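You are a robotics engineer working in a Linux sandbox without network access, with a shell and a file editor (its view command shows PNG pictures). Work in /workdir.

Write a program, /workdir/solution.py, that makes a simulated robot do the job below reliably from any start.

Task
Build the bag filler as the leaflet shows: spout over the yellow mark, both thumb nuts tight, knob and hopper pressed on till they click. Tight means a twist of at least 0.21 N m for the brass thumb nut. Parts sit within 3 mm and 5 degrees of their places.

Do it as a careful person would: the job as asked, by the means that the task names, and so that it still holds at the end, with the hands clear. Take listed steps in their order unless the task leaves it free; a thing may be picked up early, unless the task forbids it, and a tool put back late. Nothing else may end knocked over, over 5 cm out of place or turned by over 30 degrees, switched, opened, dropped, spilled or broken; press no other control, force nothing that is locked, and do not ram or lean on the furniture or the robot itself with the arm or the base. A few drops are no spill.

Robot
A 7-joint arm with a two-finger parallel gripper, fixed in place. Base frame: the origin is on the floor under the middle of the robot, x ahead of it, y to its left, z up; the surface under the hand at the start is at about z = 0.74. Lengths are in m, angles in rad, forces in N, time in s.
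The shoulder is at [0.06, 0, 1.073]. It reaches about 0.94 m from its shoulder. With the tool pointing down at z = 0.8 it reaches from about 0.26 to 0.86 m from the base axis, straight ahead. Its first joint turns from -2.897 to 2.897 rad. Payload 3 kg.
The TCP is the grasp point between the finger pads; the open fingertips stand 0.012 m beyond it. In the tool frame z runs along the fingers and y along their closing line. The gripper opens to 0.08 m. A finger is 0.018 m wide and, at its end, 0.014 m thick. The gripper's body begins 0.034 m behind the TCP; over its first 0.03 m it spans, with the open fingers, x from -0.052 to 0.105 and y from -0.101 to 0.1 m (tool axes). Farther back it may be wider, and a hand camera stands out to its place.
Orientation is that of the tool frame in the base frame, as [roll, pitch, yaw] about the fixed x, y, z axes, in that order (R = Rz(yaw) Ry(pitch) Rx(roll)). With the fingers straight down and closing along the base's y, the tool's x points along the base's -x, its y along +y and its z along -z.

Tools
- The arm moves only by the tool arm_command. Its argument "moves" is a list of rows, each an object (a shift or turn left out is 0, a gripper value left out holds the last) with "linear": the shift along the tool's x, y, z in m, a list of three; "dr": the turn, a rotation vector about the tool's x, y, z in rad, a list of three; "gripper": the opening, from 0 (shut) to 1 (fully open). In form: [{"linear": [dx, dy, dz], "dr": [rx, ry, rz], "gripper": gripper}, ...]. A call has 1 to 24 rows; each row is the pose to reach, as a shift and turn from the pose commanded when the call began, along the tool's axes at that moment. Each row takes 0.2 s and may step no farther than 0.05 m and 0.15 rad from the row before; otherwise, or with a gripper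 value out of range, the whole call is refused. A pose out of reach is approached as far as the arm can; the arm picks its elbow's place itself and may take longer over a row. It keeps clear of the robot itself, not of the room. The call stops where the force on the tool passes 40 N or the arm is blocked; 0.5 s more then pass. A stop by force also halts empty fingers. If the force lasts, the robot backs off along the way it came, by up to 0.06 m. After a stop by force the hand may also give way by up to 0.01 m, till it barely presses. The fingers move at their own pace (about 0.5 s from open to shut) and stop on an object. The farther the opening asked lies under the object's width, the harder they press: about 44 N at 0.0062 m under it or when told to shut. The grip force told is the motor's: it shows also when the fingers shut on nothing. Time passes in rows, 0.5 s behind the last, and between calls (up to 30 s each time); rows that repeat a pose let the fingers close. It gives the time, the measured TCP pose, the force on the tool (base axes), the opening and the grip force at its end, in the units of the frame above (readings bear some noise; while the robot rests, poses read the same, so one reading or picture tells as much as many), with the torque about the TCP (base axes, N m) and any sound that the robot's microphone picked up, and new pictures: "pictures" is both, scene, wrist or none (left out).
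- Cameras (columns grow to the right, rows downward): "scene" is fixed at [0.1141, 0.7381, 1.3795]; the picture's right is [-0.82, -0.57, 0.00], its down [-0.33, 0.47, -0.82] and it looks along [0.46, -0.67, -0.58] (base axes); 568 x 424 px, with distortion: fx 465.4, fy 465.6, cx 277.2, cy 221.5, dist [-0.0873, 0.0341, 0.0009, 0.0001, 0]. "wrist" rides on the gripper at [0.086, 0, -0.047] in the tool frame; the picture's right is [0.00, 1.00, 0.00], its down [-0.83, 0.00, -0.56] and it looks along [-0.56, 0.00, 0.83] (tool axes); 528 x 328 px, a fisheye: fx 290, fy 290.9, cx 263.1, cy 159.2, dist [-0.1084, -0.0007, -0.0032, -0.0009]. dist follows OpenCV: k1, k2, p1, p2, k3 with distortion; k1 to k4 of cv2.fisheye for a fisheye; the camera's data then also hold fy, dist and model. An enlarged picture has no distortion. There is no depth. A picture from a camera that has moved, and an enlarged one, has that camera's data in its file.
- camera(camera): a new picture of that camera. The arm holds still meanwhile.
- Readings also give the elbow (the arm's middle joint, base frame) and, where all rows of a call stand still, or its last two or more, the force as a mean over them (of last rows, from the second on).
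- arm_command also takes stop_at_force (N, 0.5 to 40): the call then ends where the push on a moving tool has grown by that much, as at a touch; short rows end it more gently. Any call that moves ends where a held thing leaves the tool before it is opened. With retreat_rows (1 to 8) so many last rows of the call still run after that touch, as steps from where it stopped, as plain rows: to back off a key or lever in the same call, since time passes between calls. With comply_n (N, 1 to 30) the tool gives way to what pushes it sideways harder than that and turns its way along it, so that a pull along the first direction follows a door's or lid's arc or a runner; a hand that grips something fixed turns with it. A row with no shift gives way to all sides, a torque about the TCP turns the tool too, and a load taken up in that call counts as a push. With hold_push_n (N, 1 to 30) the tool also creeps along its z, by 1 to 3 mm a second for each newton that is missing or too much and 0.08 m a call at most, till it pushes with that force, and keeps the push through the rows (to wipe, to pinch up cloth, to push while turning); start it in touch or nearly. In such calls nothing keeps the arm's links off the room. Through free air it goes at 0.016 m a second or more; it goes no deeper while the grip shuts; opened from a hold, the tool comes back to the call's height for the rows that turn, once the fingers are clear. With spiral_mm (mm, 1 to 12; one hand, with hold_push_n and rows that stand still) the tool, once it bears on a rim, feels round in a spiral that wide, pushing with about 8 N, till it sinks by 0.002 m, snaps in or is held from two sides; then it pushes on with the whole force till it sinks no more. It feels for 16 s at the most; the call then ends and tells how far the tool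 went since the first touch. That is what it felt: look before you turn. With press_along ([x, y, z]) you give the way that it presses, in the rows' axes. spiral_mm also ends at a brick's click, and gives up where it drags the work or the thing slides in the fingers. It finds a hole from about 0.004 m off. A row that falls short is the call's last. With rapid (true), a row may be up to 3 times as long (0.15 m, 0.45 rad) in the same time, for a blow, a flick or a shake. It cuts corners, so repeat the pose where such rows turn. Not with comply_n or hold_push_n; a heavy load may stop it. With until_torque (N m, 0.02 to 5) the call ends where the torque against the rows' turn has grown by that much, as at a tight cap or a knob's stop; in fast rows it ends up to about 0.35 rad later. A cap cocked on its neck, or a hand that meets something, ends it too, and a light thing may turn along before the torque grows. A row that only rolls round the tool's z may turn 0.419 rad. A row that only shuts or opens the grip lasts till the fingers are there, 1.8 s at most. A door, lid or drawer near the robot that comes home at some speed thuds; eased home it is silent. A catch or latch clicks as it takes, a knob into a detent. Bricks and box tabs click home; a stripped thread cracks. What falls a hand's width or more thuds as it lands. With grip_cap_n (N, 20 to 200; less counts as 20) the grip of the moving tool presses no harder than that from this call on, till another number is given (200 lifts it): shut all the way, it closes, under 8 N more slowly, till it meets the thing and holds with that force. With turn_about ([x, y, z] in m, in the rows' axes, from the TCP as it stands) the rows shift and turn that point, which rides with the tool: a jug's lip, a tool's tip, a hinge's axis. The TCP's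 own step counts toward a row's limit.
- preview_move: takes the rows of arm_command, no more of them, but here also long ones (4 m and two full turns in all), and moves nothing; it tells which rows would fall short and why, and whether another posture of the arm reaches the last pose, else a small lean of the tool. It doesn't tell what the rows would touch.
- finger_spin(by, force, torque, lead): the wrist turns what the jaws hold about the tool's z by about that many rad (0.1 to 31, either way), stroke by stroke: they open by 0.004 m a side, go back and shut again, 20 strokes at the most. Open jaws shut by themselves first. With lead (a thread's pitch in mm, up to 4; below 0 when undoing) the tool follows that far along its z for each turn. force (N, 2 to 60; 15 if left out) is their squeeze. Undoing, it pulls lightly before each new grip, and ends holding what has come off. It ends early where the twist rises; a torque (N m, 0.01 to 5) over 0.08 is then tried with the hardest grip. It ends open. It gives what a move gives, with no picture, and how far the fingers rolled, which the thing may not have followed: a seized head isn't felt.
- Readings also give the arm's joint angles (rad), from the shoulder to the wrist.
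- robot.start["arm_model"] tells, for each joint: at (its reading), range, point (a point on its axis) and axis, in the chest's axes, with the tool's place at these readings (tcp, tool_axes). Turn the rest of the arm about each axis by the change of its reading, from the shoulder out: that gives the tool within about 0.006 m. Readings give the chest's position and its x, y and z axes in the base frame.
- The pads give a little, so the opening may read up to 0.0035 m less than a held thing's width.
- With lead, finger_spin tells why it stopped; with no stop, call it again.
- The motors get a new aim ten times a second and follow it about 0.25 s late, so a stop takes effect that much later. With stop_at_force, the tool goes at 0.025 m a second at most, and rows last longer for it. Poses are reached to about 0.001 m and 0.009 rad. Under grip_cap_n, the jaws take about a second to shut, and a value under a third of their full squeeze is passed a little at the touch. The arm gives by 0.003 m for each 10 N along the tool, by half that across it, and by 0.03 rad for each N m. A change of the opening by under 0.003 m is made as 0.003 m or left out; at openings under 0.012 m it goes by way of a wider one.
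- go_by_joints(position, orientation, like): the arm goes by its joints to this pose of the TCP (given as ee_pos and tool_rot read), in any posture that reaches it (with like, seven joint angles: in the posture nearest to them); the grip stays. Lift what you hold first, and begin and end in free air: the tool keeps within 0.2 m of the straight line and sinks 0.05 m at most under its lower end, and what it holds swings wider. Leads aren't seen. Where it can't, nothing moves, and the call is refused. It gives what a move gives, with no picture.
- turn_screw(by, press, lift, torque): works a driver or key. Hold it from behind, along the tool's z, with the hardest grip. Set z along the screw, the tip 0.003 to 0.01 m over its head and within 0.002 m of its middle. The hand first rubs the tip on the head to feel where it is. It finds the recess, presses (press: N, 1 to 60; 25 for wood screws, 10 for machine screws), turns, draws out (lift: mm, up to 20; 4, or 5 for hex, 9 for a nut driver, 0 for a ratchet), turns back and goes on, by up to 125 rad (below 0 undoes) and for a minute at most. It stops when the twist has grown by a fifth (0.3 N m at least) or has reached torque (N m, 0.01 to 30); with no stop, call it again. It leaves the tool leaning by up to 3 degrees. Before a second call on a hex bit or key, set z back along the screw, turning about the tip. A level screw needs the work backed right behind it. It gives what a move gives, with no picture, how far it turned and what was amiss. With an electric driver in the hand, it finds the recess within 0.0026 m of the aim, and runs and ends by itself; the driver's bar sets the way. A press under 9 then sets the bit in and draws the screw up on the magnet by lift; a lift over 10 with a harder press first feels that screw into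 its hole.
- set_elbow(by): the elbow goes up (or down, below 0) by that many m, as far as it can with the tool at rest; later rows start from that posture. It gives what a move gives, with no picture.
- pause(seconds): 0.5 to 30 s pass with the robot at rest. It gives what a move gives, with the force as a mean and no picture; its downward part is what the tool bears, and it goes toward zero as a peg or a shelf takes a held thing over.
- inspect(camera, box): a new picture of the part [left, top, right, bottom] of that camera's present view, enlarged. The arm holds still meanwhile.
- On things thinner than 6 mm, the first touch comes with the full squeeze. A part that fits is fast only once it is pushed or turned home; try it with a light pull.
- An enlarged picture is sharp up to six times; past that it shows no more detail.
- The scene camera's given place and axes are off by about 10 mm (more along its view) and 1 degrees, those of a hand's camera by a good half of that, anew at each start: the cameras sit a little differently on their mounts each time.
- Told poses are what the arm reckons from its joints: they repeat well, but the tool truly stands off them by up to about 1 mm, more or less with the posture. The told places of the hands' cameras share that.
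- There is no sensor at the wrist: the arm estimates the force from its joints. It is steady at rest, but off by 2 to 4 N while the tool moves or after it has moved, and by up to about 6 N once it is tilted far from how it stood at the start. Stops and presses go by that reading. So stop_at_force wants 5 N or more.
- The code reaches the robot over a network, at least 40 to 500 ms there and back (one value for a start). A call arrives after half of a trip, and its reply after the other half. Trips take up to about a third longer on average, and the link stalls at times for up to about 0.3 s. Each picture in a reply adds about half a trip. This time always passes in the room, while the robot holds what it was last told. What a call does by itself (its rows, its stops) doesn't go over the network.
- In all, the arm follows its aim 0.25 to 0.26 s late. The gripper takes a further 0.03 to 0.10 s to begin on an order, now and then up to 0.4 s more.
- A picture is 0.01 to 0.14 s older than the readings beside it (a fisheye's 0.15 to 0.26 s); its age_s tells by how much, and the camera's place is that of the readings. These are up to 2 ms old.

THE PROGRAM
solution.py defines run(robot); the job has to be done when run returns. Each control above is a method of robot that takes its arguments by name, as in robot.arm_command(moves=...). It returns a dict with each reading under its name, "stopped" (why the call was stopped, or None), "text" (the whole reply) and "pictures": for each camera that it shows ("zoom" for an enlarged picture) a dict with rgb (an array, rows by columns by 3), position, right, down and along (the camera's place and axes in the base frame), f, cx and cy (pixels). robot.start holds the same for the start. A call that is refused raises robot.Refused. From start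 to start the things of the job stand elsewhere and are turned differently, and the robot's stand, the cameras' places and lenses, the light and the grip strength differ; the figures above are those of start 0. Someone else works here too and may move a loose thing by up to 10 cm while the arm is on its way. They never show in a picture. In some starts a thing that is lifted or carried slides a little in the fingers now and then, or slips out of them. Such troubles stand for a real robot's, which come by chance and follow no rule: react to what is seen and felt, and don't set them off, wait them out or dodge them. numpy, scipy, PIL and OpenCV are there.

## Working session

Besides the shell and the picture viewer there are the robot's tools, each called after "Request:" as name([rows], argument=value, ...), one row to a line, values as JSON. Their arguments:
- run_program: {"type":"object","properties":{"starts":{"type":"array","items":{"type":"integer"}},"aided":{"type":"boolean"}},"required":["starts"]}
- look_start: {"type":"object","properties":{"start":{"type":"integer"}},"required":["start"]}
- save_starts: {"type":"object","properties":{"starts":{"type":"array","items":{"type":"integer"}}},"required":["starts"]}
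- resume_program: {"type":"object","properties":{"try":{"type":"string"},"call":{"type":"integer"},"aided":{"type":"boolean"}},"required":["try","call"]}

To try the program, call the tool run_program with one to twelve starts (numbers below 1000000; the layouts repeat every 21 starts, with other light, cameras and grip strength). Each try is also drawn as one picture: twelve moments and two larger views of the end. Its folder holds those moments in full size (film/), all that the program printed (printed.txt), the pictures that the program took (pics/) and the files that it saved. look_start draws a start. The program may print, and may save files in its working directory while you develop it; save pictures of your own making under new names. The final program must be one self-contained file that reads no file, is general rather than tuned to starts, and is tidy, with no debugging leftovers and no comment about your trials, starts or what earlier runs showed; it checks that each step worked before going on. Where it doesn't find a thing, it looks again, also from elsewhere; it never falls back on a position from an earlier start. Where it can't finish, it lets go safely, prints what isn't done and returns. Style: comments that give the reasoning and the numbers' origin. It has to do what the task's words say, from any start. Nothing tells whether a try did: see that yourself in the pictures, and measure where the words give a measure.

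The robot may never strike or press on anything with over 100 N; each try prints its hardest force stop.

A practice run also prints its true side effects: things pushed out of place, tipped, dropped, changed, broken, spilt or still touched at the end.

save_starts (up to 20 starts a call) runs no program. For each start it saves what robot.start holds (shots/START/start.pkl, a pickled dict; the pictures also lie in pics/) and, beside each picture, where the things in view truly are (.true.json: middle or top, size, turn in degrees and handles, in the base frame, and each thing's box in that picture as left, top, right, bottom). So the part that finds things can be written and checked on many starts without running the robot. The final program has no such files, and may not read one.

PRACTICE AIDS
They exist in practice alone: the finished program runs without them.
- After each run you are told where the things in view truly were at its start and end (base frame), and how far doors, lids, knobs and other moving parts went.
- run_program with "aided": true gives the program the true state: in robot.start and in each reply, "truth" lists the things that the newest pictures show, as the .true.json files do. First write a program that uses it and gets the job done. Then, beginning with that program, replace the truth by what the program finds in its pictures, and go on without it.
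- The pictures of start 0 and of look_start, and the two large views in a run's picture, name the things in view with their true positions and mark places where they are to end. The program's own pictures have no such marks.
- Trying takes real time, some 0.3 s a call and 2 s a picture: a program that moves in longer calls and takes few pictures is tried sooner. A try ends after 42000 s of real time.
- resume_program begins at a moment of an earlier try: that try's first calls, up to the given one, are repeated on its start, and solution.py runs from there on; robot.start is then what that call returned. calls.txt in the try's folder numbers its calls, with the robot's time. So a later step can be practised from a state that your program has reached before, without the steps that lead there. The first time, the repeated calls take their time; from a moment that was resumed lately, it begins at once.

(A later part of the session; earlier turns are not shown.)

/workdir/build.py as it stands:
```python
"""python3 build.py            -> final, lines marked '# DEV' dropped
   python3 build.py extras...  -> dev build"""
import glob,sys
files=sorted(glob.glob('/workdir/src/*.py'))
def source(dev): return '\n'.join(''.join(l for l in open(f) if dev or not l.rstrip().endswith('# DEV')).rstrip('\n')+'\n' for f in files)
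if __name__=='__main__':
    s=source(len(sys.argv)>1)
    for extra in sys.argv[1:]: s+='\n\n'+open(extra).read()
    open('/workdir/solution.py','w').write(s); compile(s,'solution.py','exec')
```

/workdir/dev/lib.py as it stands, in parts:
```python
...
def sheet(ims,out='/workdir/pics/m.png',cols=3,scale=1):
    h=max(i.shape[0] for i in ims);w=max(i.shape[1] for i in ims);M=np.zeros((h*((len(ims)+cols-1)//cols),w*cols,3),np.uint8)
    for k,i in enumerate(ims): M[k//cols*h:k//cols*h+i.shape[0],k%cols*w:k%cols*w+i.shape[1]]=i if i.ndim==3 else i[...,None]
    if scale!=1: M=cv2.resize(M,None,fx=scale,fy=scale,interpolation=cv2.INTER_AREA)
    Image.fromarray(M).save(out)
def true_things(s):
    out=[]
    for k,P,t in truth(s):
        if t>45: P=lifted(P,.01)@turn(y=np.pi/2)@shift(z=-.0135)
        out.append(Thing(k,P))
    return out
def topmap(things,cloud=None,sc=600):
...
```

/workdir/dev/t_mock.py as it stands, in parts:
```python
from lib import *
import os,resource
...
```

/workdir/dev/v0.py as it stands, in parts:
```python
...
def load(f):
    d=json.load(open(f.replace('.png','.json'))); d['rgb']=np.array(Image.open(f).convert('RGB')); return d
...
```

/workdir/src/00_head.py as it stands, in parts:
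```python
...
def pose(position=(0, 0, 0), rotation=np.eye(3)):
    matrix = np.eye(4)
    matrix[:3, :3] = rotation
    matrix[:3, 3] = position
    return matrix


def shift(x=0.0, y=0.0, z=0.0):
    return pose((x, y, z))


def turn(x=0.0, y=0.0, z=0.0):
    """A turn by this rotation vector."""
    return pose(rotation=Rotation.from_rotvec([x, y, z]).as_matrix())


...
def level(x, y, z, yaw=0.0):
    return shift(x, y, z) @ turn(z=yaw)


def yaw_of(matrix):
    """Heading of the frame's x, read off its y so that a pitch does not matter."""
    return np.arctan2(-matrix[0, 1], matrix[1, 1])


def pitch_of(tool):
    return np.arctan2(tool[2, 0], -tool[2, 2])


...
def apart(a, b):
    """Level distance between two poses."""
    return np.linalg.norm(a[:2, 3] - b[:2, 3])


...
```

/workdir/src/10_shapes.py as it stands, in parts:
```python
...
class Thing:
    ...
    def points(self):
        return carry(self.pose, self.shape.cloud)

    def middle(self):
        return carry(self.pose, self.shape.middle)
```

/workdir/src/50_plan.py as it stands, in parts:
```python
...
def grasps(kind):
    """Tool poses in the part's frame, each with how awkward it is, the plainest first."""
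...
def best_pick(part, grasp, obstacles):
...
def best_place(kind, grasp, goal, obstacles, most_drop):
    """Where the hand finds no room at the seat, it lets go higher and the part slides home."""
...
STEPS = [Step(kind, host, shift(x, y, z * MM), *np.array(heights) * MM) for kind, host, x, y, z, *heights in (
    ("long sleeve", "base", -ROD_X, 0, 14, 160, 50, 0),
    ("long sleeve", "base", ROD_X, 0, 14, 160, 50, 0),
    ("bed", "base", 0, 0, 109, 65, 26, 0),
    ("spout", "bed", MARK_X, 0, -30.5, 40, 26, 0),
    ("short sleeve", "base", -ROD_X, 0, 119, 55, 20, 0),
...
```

```bash
cd /workdir/dev; sed -i 's/^from lib import \*$/exec(open("\/workdir\/dev\/lib.py").read())/' t_mock.py; (python3 t_mock.py 0 3 4 5 8 10 > a.txt 2>&1 &  python3 t_mock.py 12 13 14 15 17 18 > b.txt 2>&1; wait); cut -c1-330 a.txt b.txt
```

```text
0 lon-0/-0d36 lon-0/-0d36 bed20/20 spo-5/-5d20 sho-25/-25 sho-10/-10 sli15/15 top-0/-0 nut-10/-10 nut-0/-0 kno-5/-5 hop-0/-0 lid-0/-0 | left 0 calls 248 sim 583 gap -0.036 long sleeve far 0.71 cpu 67 MB 102
3 lon-0/-0d36 lon-0/-0d36 bed-0/-0 spo-5/-5d20 sho-0/-0 sho-0/-0 sli-0/-0 top-0/-0 nut-10/-10 nut-0/-0 kno-0/-0 hop-0/-0 lid-0/-0 | left 0 calls 256 sim 600 gap -0.036 long sleeve far 0.694 cpu 49 MB 192
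Trouble with the slide: there is no way to grip the slide.
Trouble with the slide: there is no way to grip the slide.
Trouble with the slide: there is no way to grip the slide.
Trouble with the slide: there is no way to grip the slide.
Trouble with the slide: there is no way to grip the slide.
4 lon-0/-0d36 lon-0/-0d36 bed20/20 spo-5/-5d20 sho-5/-5 sho-10/-10 ASIDE-hop-0 ASIDE-nut-5 | left 7 calls 120 sim 265 gap -0.036 long sleeve far 0.671 cpu 48 MB 200
5 lon-0/-0d36 lon-0/-0d36 bed10/10d25 spo-5/-5d20 sho-5/-5 sho-20/70 sli-0/-0 top-0/-0 nut-10/-10 nut-10/-10 kno-15/-15 hop-0/-0 lid-0/-0 | left 0 calls 256 sim 602 gap -0.036 long sleeve far 0.698 cpu 43 MB 200
8 lon-0/-0d36 lon-0/-0d36 bed-0/-0 spo-5/-5d20 sho-5/-5 sho-0/-0 sli15/15 top-0/-0 nut-0/-0 nut-0/-0 kno-0/-0 hop-0/-0 lid-0/-0 | left 0 calls 252 sim 592 gap -0.036 long sleeve far 0.677 cpu 39 MB 200
Trouble with the short sleeve: there is no way to grip the short sleeve.
Trouble with the short sleeve: there is no way to grip the short sleeve.
Trouble with the short sleeve: there is no way to grip the short sleeve.
Trouble with the short sleeve: there is no way to grip the short sleeve.
Trouble with the short sleeve: there is no way to grip the short sleeve.
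10 lon-0/-0d36 lon-0/-0d36 bed-0/-0 spo-5/-5d20 sho-5/-5 ASIDE-top10 | left 8 calls 92 sim 197 gap -0.036 long sleeve far 0.704 cpu 52 MB 200
12 lon-20/-20d35 lon-0/-0d36 bed5/5 spo-5/-5d20 sho-10/-10 sho-30/-30 sli10/10 top-0/-0 nut-5/-5 nut-5/-5 kno-5/-5 hop-0/-0 lid-0/-0 | left 0 calls 247 sim 578 gap -0.036 long sleeve far 0.712 cpu 48 MB 102
13 lon-0/-0d36 lon-0/-0d36 bed-0/-0 spo10/10d21 sho-10/-10 sho25/25 sli-0/-0 top-0/-0 nut-10/-10 nut-0/-0 kno-0/-0 hop-0/-0 lid-0/-0 | left 0 calls 253 sim 592 gap -0.036 long sleeve far 0.708 cpu 46 MB 191
Trouble with the bed: there is no way to grip the bed.
Trouble with the bed: there is no way to grip the bed.
Trouble with the bed: there is no way to grip the bed.
Trouble with the bed: there is no way to grip the bed.
Trouble with the bed: there is no way to grip the bed.
14 lon-10/-10d36 lon-5/-5d36 ASIDE-sho-0 ASIDE-top-0 ASIDE-top-0 ASIDE-top-0 ASIDE-top-0 ASIDE-top-0 ASIDE-top-0 ASIDE-top-0 ASIDE-top-0 ASIDE-top-0 ASIDE-top-0 ASIDE-top-0 ASIDE-top-0 ASIDE-top-0 ASIDE-top-0 ASIDE-top-0 ASIDE-top-0 ASIDE-top-0 ASIDE-top-0 ASIDE-top-0 | left 11 calls 255 sim 434 gap -0.0362 long sleeve far 0.711
15 lon-0/-0d36 lon-10/-10d36 bed-10/-10 spo5/5d20 sho-0/-0 sho-5/-5 sli5/5 top-0/-0 nut-0/-0 nut-0/-0 kno-0/-0 hop-0/-0 lid-0/-0 | left 0 calls 249 sim 587 gap -0.036 long sleeve far 0.708 cpu 38 MB 191
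17 lon-0/-0d36 lon-0/-0d36 bed-0/-0 spo5/5d20 sho-0/-0 sho-0/-0 sli-0/-0 top-0/-0 nut-0/-0 nut-0/-0 kno-0/-0 hop-0/-0 lid-0/-0 | left 0 calls 252 sim 591 gap -0.036 long sleeve far 0.692 cpu 30 MB 196
Trouble with the nut: there is no way to grip the nut.
Trouble with the nut: there is no way to grip the nut.
Trouble with the nut: there is no way to grip the nut.
Trouble with the nut: there is no way to grip the nut.
Trouble with the nut: there is no way to grip the nut.
18 lon-5/-5d36 lon-0/-0d36 bed-0/-0d20 spo-5/-5d20 sho-0/-0 sho-0/-0 ASIDE-sli30 sli-0/-0 top-0/-0 nut-0/-0 | left 4 calls 174 sim 404 gap -0.0362 long sleeve far 0.699 cpu 38 MB 203
```

```bash
cd /workdir/dev; cat > t_x.py <<'E'
from lib import *
from collections import Counter
ims=[]
for s,k in ((4,6),(10,5),(14,2),(18,9)):
    T=true_things(s); cl,bare=pickle.load(open(f'world{s}.pkl','rb'))
    for t in T:
        if t.pose[2,2]<.9: t.pose=level(*t.middle()[:2],.75,yaw_of([x for x in T if x.kind=='top plate'][0].pose)+1.45)@turn(y=np.pi/2)@shift(z=-.0135)
    built=[t for t in T if t.kind=='base']; loose=[t for t in T if t not in built]
    for st in STEPS[:k]:
        p=max([t for t in loose if t.kind==st.kind],key=lambda t:round(t.middle()[2]/.003)-apart(t.pose,built[0].pose)); loose.remove(p); p.pose=[h for h in built if h.kind==st.host][0].pose@st.seat; built.append(p)
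    st=STEPS[k]; part=[t for t in loose if t.kind==st.kind][0]; goal=[h for h in built if h.kind==st.host][0].pose@st.seat
    pts=np.vstack([cl]+[t.points() for t in loose+built if t is not part]); near=lambda P:pts[np.linalg.norm(pts[:,:2]-P[:2,3],axis=1)<.3]
    a,b=near(part.pose),near(goal); pk=[];pl=[]
    for aw,g in grasps(part.kind):
        tag=(round(np.degrees(pitch_of(g))),round(g[0,3]*1e3),round(g[2,3]*1e3),round(yaw_of(g)))
        if best_pick(part,g,a): pk.append(tag)
        if best_place(part.kind,g,goal,b,st.most_drop): pl.append(tag)
    print(s,part.kind,np.round(part.middle(),3),'r',round(np.linalg.norm(part.middle()[:2]-[.06,0]),3),'picks',len(pk),pk[:8],'places',len(pl),pl[:8])
    ims.append(topmap(loose+built,cl))
sheet(ims,cols=2)
E
python3 t_x.py
```

```text
4 slide [ 0.605 -0.028  0.756] r 0.546 picks 0 [] places 33 [(0, -8, 27, 3), (0, -30, 27, 3), (5, -8, 27, 0), (5, -8, 27, 3), (-5, -30, 27, 3), (5, -30, 27, 3), (10, -8, 27, 0), (10, -8, 27, 3)]
10 short sleeve [0.759 0.466 0.75 ] r 0.84 picks 0 [] places 62 [(0, 0, 27, 0), (0, 0, 22, 0), (-5, 0, 27, 0), (5, 0, 27, 0), (-5, 0, 22, 0), (5, 0, 22, 0), (-10, 0, 27, 0), (10, 0, 27, 0)]
14 bed [0.306 0.74  0.748] r 0.78 picks 0 [] places 169 [(0, 0, 14, 0), (0, 0, 14, 3), (0, -20, 14, 0), (0, -20, 14, 3), (5, 0, 14, 0), (5, 0, 14, 3), (0, 20, 14, 0), (0, 20, 14, 3)]
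18 nut [0.788 0.419 0.748] r 0.84 picks 0 [] places 31 [(0, 0, 17, 0), (-5, 0, 17, 0), (5, 0, 17, 0), (-10, 0, 17, 0), (10, 0, 17, 0), (-15, 0, 17, 0), (15, 0, 17, 0), (-20, 0, 17, 0)]
```

View /workdir/pics/m.png

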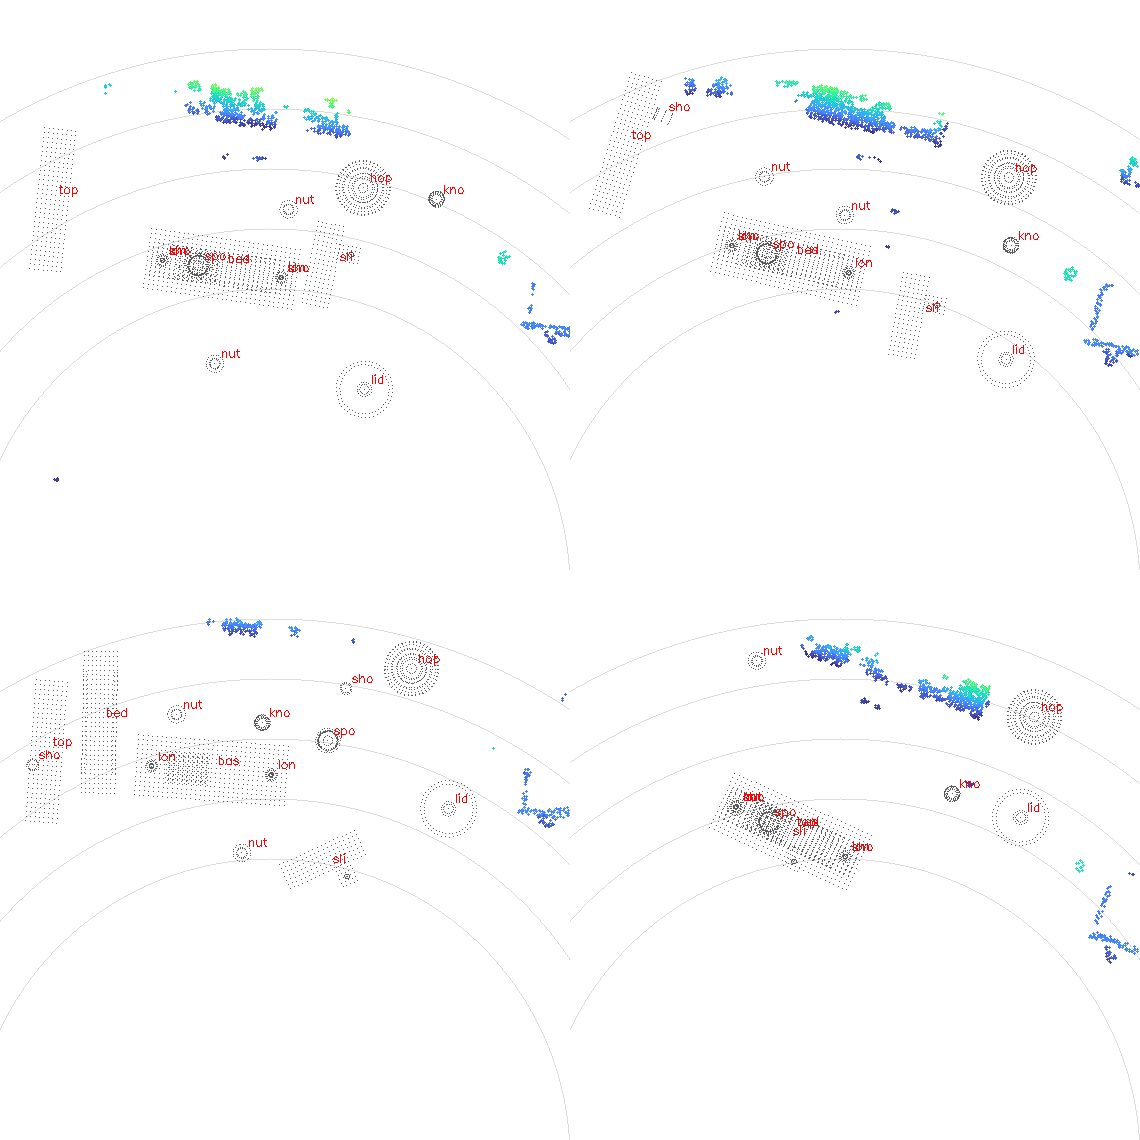

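```bash
cd /workdir && ls -la . src dev && wc -l src/*.py
```

```text
.:
total 136
drwxr-xr-x  8 agent agent  4096 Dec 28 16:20 .
drwxr-xr-x 22 root  root   4096 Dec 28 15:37 ..
-rw-r--r--  1 agent agent  1061 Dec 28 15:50 ana.py
-rw-r--r--  1 agent agent   511 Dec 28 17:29 build.py
drwxr-xr-x  2 agent agent  4096 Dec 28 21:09 dev
-rw-r--r--  1 agent agent   523 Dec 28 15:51 mont.py
drwxr-xr-x  2 agent agent  4096 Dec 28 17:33 pics
drwxr-xr-x 24 agent agent  4096 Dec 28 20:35 runs
drwxr-xr-x 22 agent agent  4096 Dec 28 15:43 shots
-rw-r--r--  1 agent agent 87161 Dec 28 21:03 solution.py
drwxr-xr-x  2 agent agent  4096 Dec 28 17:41 src
drwxr-xr-x  3 agent agent  4096 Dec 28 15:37 start0

dev:
total 3988
drwxr-xr-x 2 agent agent   4096 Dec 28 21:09 .
drwxr-xr-x 8 agent agent   4096 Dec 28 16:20 ..
-rw-r--r-- 1 agent agent   1792 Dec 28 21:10 a.txt
-rw-r--r-- 1 agent agent   1896 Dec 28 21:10 b.txt
-rw-r--r-- 1 agent agent   4010 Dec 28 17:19 cal.pkl
-rw-r--r-- 1 agent agent   2272 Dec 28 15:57 cal0.py
-rw-r--r-- 1 agent agent   1939 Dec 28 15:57 cal1.py
-rw-r--r-- 1 agent agent    903 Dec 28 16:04 cal2.py
-rw-r--r-- 1 agent agent    775 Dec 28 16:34 closeups.pkl
-rw-r--r-- 1 agent agent   3712 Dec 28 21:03 debug.py
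-rw-r--r-- 1 agent agent  16393 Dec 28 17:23 id_0.pkl
-rw-r--r-- 1 agent agent  16546 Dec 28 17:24 id_12.pkl
-rw-r--r-- 1 agent agent   4479 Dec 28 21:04 lib.py
-rw-r--r-- 1 agent agent    224 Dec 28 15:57 m0.npy
-rw-r--r-- 1 agent agent   1960 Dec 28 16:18 meas.py
-rw-r--r-- 1 agent agent    860 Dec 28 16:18 meas2.py
-rw-r--r-- 1 agent agent    553 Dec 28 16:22 t3.py
-rw-r--r-- 1 agent agent    727 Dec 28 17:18 t_cal.py
-rw-r--r-- 1 agent agent   1479 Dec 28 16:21 t_cal2.py
-rw-r--r-- 1 agent agent    962 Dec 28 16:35 t_cal3.py
-rw-r--r-- 1 agent agent    748 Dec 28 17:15 t_cal4.py
-rw-r--r-- 1 agent agent   1229 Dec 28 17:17 t_col.py
-rw-r--r-- 1 agent agent   1166 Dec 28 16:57 t_dbg.py
-rw-r--r-- 1 agent agent    512 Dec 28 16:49 t_hand.py
-rw-r--r-- 1 agent agent   1352 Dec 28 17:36 t_id.py
-rw-r--r-- 1 agent agent    499 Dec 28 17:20 t_id2.py
-rw-r--r-- 1 agent agent   2832 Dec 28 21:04 t_mock.py
-rw-r--r-- 1 agent agent   1385 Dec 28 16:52 t_plan.py
-rw-r--r-- 1 agent agent   1092 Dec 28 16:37 t_post.py
-rw-r--r-- 1 agent agent    556 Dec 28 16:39 t_prof.py
-rw-r--r-- 1 agent agent    667 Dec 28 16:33 t_reach.py
-rw-r--r-- 1 agent agent   1028 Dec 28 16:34 t_shapes.py
-rw-r--r-- 1 agent agent    251 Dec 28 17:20 t_surv.py
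-rw-r--r-- 1 agent agent   1429 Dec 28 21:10 t_x.py
-rw-r--r-- 1 agent agent   2783 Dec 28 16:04 v0.py
-rw-r--r-- 1 agent agent 314577 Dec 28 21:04 world0.pkl
-rw-r--r-- 1 agent agent 327713 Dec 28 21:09 world10.pkl
-rw-r--r-- 1 agent agent 324369 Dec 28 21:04 world12.pkl
-rw-r--r-- 1 agent agent 325137 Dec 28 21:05 world13.pkl
-rw-r--r-- 1 agent agent 315673 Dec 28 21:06 world14.pkl
-rw-r--r-- 1 agent agent 338041 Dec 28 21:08 world15.pkl
-rw-r--r-- 1 agent agent 296193 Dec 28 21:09 world17.pkl
-rw-r--r-- 1 agent agent 334353 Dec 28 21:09 world18.pkl
-rw-r--r-- 1 agent agent 310273 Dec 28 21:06 world3.pkl
-rw-r--r-- 1 agent agent 319217 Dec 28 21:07 world4.pkl
-rw-r--r-- 1 agent agent 329641 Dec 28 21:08 world5.pkl
-rw-r--r-- 1 agent agent 331193 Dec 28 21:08 world8.pkl
-rw-r--r-- 1 agent agent    981 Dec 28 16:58 x_aided.py
-rw-r--r-- 1 agent agent    772 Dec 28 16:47 x_hand.py
-rw-r--r-- 1 agent agent   1364 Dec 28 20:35 x_nut.py

src:
total 104
drwxr-xr-x 2 agent agent  4096 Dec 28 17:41 .
drwxr-xr-x 8 agent agent  4096 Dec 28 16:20 ..
-rw-r--r-- 1 agent agent  3279 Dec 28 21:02 00_head.py
-rw-r--r-- 1 agent agent  8603 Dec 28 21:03 10_shapes.py
-rw-r--r-- 1 agent agent 12202 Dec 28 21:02 20_vision.py
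-rw-r--r-- 1 agent agent 15245 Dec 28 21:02 30_survey.py
-rw-r--r-- 1 agent agent  9794 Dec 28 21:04 40_arm.py
-rw-r--r-- 1 agent agent  5871 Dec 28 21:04 50_plan.py
-rw-r--r-- 1 agent agent 10151 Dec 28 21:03 60_job.py
-rw-r--r-- 1 agent agent 18303 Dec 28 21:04 70_mount.py
  108 src/00_head.py
  184 src/10_shapes.py
  244 src/20_vision.py
  268 src/30_survey.py
  204 src/40_arm.py
  118 src/50_plan.py
  191 src/60_job.py
  377 src/70_mount.py
 1694 total
```

```bash
cd /workdir && cat src/00_head.py src/10_shapes.py
```

```text
"""Builds the bag filler in the order of its leaflet.

The hand camera is first calibrated on the frame of the yellow mark. A survey from above gives
the rough places of the parts and a height map of all that the hand has to keep clear of. Each
part is then measured from near by, picked, measured again in the fingers, set on with a force
guard, and looked at in its place before the next one is fetched.

Frames: poses are 4x4 matrices. A part's origin is the middle of its underside, z up. The base's
x runs through its rods, with the mark on the -x side; the leaflet looks at it from -y.
Lengths are in m unless a name or comment says mm.
"""
import copy
import itertools
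from collections import namedtuple

import cv2
import numpy as np
from scipy import ndimage
from scipy.optimize import least_squares
from scipy.spatial import cKDTree
from scipy.spatial.transform import Rotation

MM = 0.001
TABLE = 0.74


# ---------------------------------------------------------------------------------------------
# Poses
# ---------------------------------------------------------------------------------------------

def pose(position=(0, 0, 0), rotation=np.eye(3)):
    matrix = np.eye(4)
    matrix[:3, :3] = rotation
    matrix[:3, 3] = position
    return matrix


def shift(x=0.0, y=0.0, z=0.0):
    return pose((x, y, z))


def turn(x=0.0, y=0.0, z=0.0):
    """A turn by this rotation vector."""
    return pose(rotation=Rotation.from_rotvec([x, y, z]).as_matrix())


def nudge(six):
    """Shift and rotation vector as a pose; also takes a stack of them."""
    six = np.asarray(six, float)
    matrix = np.zeros(six.shape[:-1] + (4, 4))
    matrix[..., :3, :3] = Rotation.from_rotvec(six[..., 3:]).as_matrix()
    matrix[..., :3, 3] = six[..., :3]
    matrix[..., 3, 3] = 1
    return matrix


def as_six(matrix):
    return np.r_[matrix[:3, 3], Rotation.from_matrix(matrix[:3, :3]).as_rotvec()]


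inv = np.linalg.inv


def carry(matrix, points):
    """Points of a frame, told in the frame that its pose is given in."""
    return np.asarray(points) @ matrix[:3, :3].T + matrix[:3, 3]


def lifted(matrix, height):
    return shift(z=height) @ matrix


def level(x, y, z, yaw=0.0):
    return shift(x, y, z) @ turn(z=yaw)


def yaw_of(matrix):
    """Heading of the frame's x, read off its y so that a pitch does not matter."""
    return np.arctan2(-matrix[0, 1], matrix[1, 1])


def pitch_of(tool):
    return np.arctan2(tool[2, 0], -tool[2, 2])


def wrap(angle):
    return (angle + np.pi) % (2 * np.pi) - np.pi


def unit(vectors):
    return vectors / (np.linalg.norm(vectors, axis=-1, keepdims=True) + 1e-12)


def apart(a, b):
    """Level distance between two poses."""
    return np.linalg.norm(a[:2, 3] - b[:2, 3])


def hand_pose(position, yaw, pitch=0.0):
    """Fingers down, the camera behind them as seen along yaw; pitch > 0 lifts the camera."""
    return level(*position, yaw) @ turn(y=pitch) @ turn(y=np.pi)


def line(start, end, step=0.045):
    """Poses on the straight way, at most a step and 0.14 rad apart (rows may be 0.05 m, 0.15 rad)."""
    six = as_six(inv(start) @ end)
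    count = int(max(np.linalg.norm(six[:3]) / step, np.linalg.norm(six[3:]) / 0.14)) + 1
    return list(start @ nudge(six * np.arange(1, count + 1)[:, None] / count))

# ---------------------------------------------------------------------------------------------
# Shapes. All sizes are in mm, measured on enlarged pictures of the parts.
# Each piece tells its edges (points and directions) as seen from an eye, its inside and its surface.
# ---------------------------------------------------------------------------------------------

def circle(radius, z, centre):
    angles = np.linspace(0, 2 * np.pi, int(np.clip(radius / MM * 3, 32, 90)), endpoint=False)
    c, s = np.cos(angles), np.sin(angles)
    return np.c_[radius * c, radius * s, z + 0 * c] + centre, np.c_[-s, c, 0 * c]


def segment(a, b):
    count = int(np.clip(np.linalg.norm(b - a) / (3 * MM), 2, 40))
    share = (np.arange(count)[:, None] + 0.5) / count
    return a + share * (b - a), np.tile(unit(b - a), (count, 1))


class Turned:
    """A body of revolution: its outline as (radius, height), and the circles that show as edges."""

    def __init__(self, outline, circles, at=(0, 0), rounded=False):
        self.outline = np.array(outline, float).reshape(-1, 2) * MM
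        self.centre = np.array([*at, 0.0]) * MM
        self.rounded = rounded
        self.circles = [circle(r * MM, z * MM, self.centre) for r, z in circles]

    def edges(self, eye):
        found = list(self.circles)
        eye = eye - self.centre
        towards = np.arctan2(eye[1], eye[0])
        last = None
        for a, b in zip(self.outline[:-1], self.outline[1:]):
            # The silhouette lies where the surface normal is square to the line of sight.
            outward, upward = unit(np.array([b[1] - a[1], a[0] - b[0]]))
            cosine = (outward * a[0] + upward * (a[1] - eye[2])) / (outward * np.hypot(*eye[:2]) + 1e-9)
            if abs(cosine) < 1 and b[1] - a[1] > MM:
                for angle in towards + np.array([-1, 1]) * np.arccos(cosine):
                    ends = [np.array([r * np.cos(angle), r * np.sin(angle), z]) + self.centre for r, z in (a, b)]
                    found.append(segment(*ends))
            if self.rounded and last is not None:
                # Between two bands it runs along their common circle.
                points, directions = circle(*a, self.centre)
                facing = directions[:, 1] * np.cos(towards) - directions[:, 0] * np.sin(towards)
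                between = (facing - last) * (facing - cosine) < 0
                found.append((points[between], directions[between]))
            last = cosine
        return found

    def holds(self, points, margin):
        points = points - self.centre
        radii, heights = self.outline.T
        z = points[..., 2]
        return ((np.hypot(points[..., 0], points[..., 1]) < np.interp(z, heights, radii) + margin)
                & (z > heights[0] - margin) & (z < heights[-1] + margin))

    def cloud(self):
        if not len(self.outline):
            return np.zeros((0, 3))
        radii, heights = self.outline.T
        rings = [(np.interp(z, heights, radii), z) for z in np.r_[heights, np.arange(heights[0], heights[-1], 0.012)]]
        rings += [(r, heights[-1]) for r in np.arange(0, radii[-1], 0.008)]
        return np.vstack([circle(r, z, self.centre)[0][::2] for r, z in rings])


class Block:
    """A box, or with no height a printed rectangle. Only its level edges are sharp enough to use."""

    def __init__(self, x, y, z, underside=True, bore=(0, 0)):
        self.low, self.high = np.array([x, y, z], float).T * MM
        self.bore_x, self.bore_radius = np.array(bore) * MM
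        self.lines = []
        for height in {self.high[2], self.low[2] if underside else self.high[2]}:
            corners = np.array([[x[i] * MM, y[j] * MM, height] for i, j in ((0, 0), (1, 0), (1, 1), (0, 1))])
            self.lines += [segment(corners[k - 1], corners[k]) for k in range(4)]

    def edges(self, eye):
        return self.lines

    def holds(self, points, margin):
        return (np.all((points > self.low - margin) & (points < self.high + margin), axis=-1)
                & (np.hypot(points[..., 0] - self.bore_x, points[..., 1]) >= self.bore_radius))

    def cloud(self):
        axes = [np.linspace(a, b, int((b - a) / 0.008) + 2) for a, b in zip(self.low, self.high)]
        return np.stack(np.meshgrid(*axes), -1).reshape(-1, 3)


def hole(radius, z, x=0):
    return Turned([], [(radius, z)], (x, 0))


class Shape:
    def __init__(self, *pieces):
        self.pieces = pieces
        clouds = [piece.cloud() for piece in pieces]
        self.solids = [(piece, cloud.min(0), cloud.max(0)) for piece, cloud in zip(pieces, clouds) if len(cloud)]
        self.cloud = np.vstack(clouds)   # for the clearance checks
        self.low, self.high = self.cloud.min(0), self.cloud.max(0)
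        self.height = self.high[2]
        self.middle = (self.low + self.high) / 2
        self.corners = np.array(list(itertools.product(*zip(self.low, self.high))))

    def grown(self, margin):
        return self.corners + np.sign(self.corners - self.middle) * margin

    def holds(self, points, margin=0.0):
        return np.any([piece.holds(points, margin) for piece, _, _ in self.solids], axis=0)

    def hides(self, points, eye):
        """Which points lie behind the shape; the margin lets grazing lines of sight pass."""
        hidden = np.zeros(len(points), bool)
        rays = unit(eye - points) + 1e-12
        for piece, low, high in self.solids:
            bounds = (np.array([low, high])[:, None] - points) / rays
            enter = np.maximum(bounds.min(0).max(1), 0.7 * MM)
            leave = np.minimum(bounds.max(0).min(1), np.linalg.norm(eye - points, axis=1))
            near = (enter < leave) & ~hidden
            steps = enter[near, None] + (leave - enter)[near, None] * np.linspace(0, 1, 24) ** 1.5
            hidden[near] = piece.holds(points[near, None] + rays[near, None] * steps[..., None], -0.25 * MM).any(1)
        return hidden

    def edges(self, eye):
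        points, directions = map(np.vstack, zip(*(e for piece in self.pieces for e in piece.edges(eye))))
        seen = ~self.hides(points, eye)
        return points[seen], directions[seen]


ROD_X = 100 * MM
MARK_X = -40 * MM          # the mark and the spout's hole
PIN = (25.5 * MM, -43 * MM)
BASE_TOP = 14 * MM
ROD_TOP = 174 * MM
MARK_ON_BASE = shift(MARK_X, 0, BASE_TOP)
THREAD_PITCH = 1.25 * MM   # M8


def mark_lines(x, z):
    """The two sides of the mark's black line, and the mark's own edge."""
    return [Block((x - a, x + a), (-b, b), (z, z)) for a, b in ((30.5, 20.5), (31.6, 21.6), (35, 25))]


def rod(x):
    return Turned([(4, 14), (4, 171.5), (3, 174)], [(3, 174)], (x, 0))


def sleeve(height):
    return Shape(Turned([(10, 0), (10, height)], [(10, 0), (9.9, height), (4.55, height)]))


SHAPES = {
    "mark": Shape(*mark_lines(0, 0)),
    "base": Shape(Block((-125, 125), (-50, 50), (2, 14)), rod(-100), rod(100), *mark_lines(-40, 14)),
    "long sleeve": sleeve(95),
    "short sleeve": sleeve(27),
    "bed": Shape(Block((-118, 118), (-28, 28), (0, 10), bore=(-40, 21)),
                 Block((-84, 84), (23, 28), (9, 16), False), Block((-84, 84), (-28, -23), (9, 16), False),
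                 hole(4.75, 10, -100), hole(4.75, 10, 100), hole(21.2, 10, -40)),
    "spout": Shape(Turned([(15, 0), (17, 35.5), (20.5, 39.5)], [(15, 0), (20.4, 39.5), (16.4, 39.5)])),
    "slide": Shape(Block((-69, 69), (-22, 22), (0, 26)), Block((12.5, 38.5), (-56, -21), (10, 20), False),
                   hole(16, 26, -20), Turned([(4, 20), (4, 32)], [(3.3, 32)], (25.5, -43))),
    "top plate": Shape(Block((-118, 118), (-26, 26), (0, 10), bore=(0, 19)),
                       hole(4.75, 10, -100), hole(4.75, 10, 100), hole(19, 8.3)),
    "nut": Shape(Turned([(9, 0), (9, 4.9), (14.6, 5), (14.6, 16)], [(9, 0), (14.6, 5), (14.5, 16), (4.3, 16)])),
    "knob": Shape(Turned([(9, 0), (9, 7), (12.3, 15), (13.4, 21), (12.4, 26.5), (7.5, 30.5), (0, 31.7)],
                         [(9, 0)], rounded=True)),
    "hopper": Shape(Turned([(18.7, 0), (18.7, 7.9), (24, 8), (24, 23), (45.5, 50), (45, 78)],
                           [(18.7, 0), (24, 8), (45, 78), (42, 78)])),
    "lid": Shape(Turned([(41, 0), (41, 5.9), (47, 6), (47, 9.9), (8, 10), (8, 19.9), (12, 20), (12, 32)],
                        [(46.6, 6), (46.6, 10), (11.6, 20), (11.3, 31.7)])),
}


class Thing:
    """One part and where it is."""

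    def __init__(self, kind, place):
        self.kind, self.shape, self.pose = kind, SHAPES[kind], place

    def points(self):
        return carry(self.pose, self.shape.cloud)

    def middle(self):
        return carry(self.pose, self.shape.middle)
```

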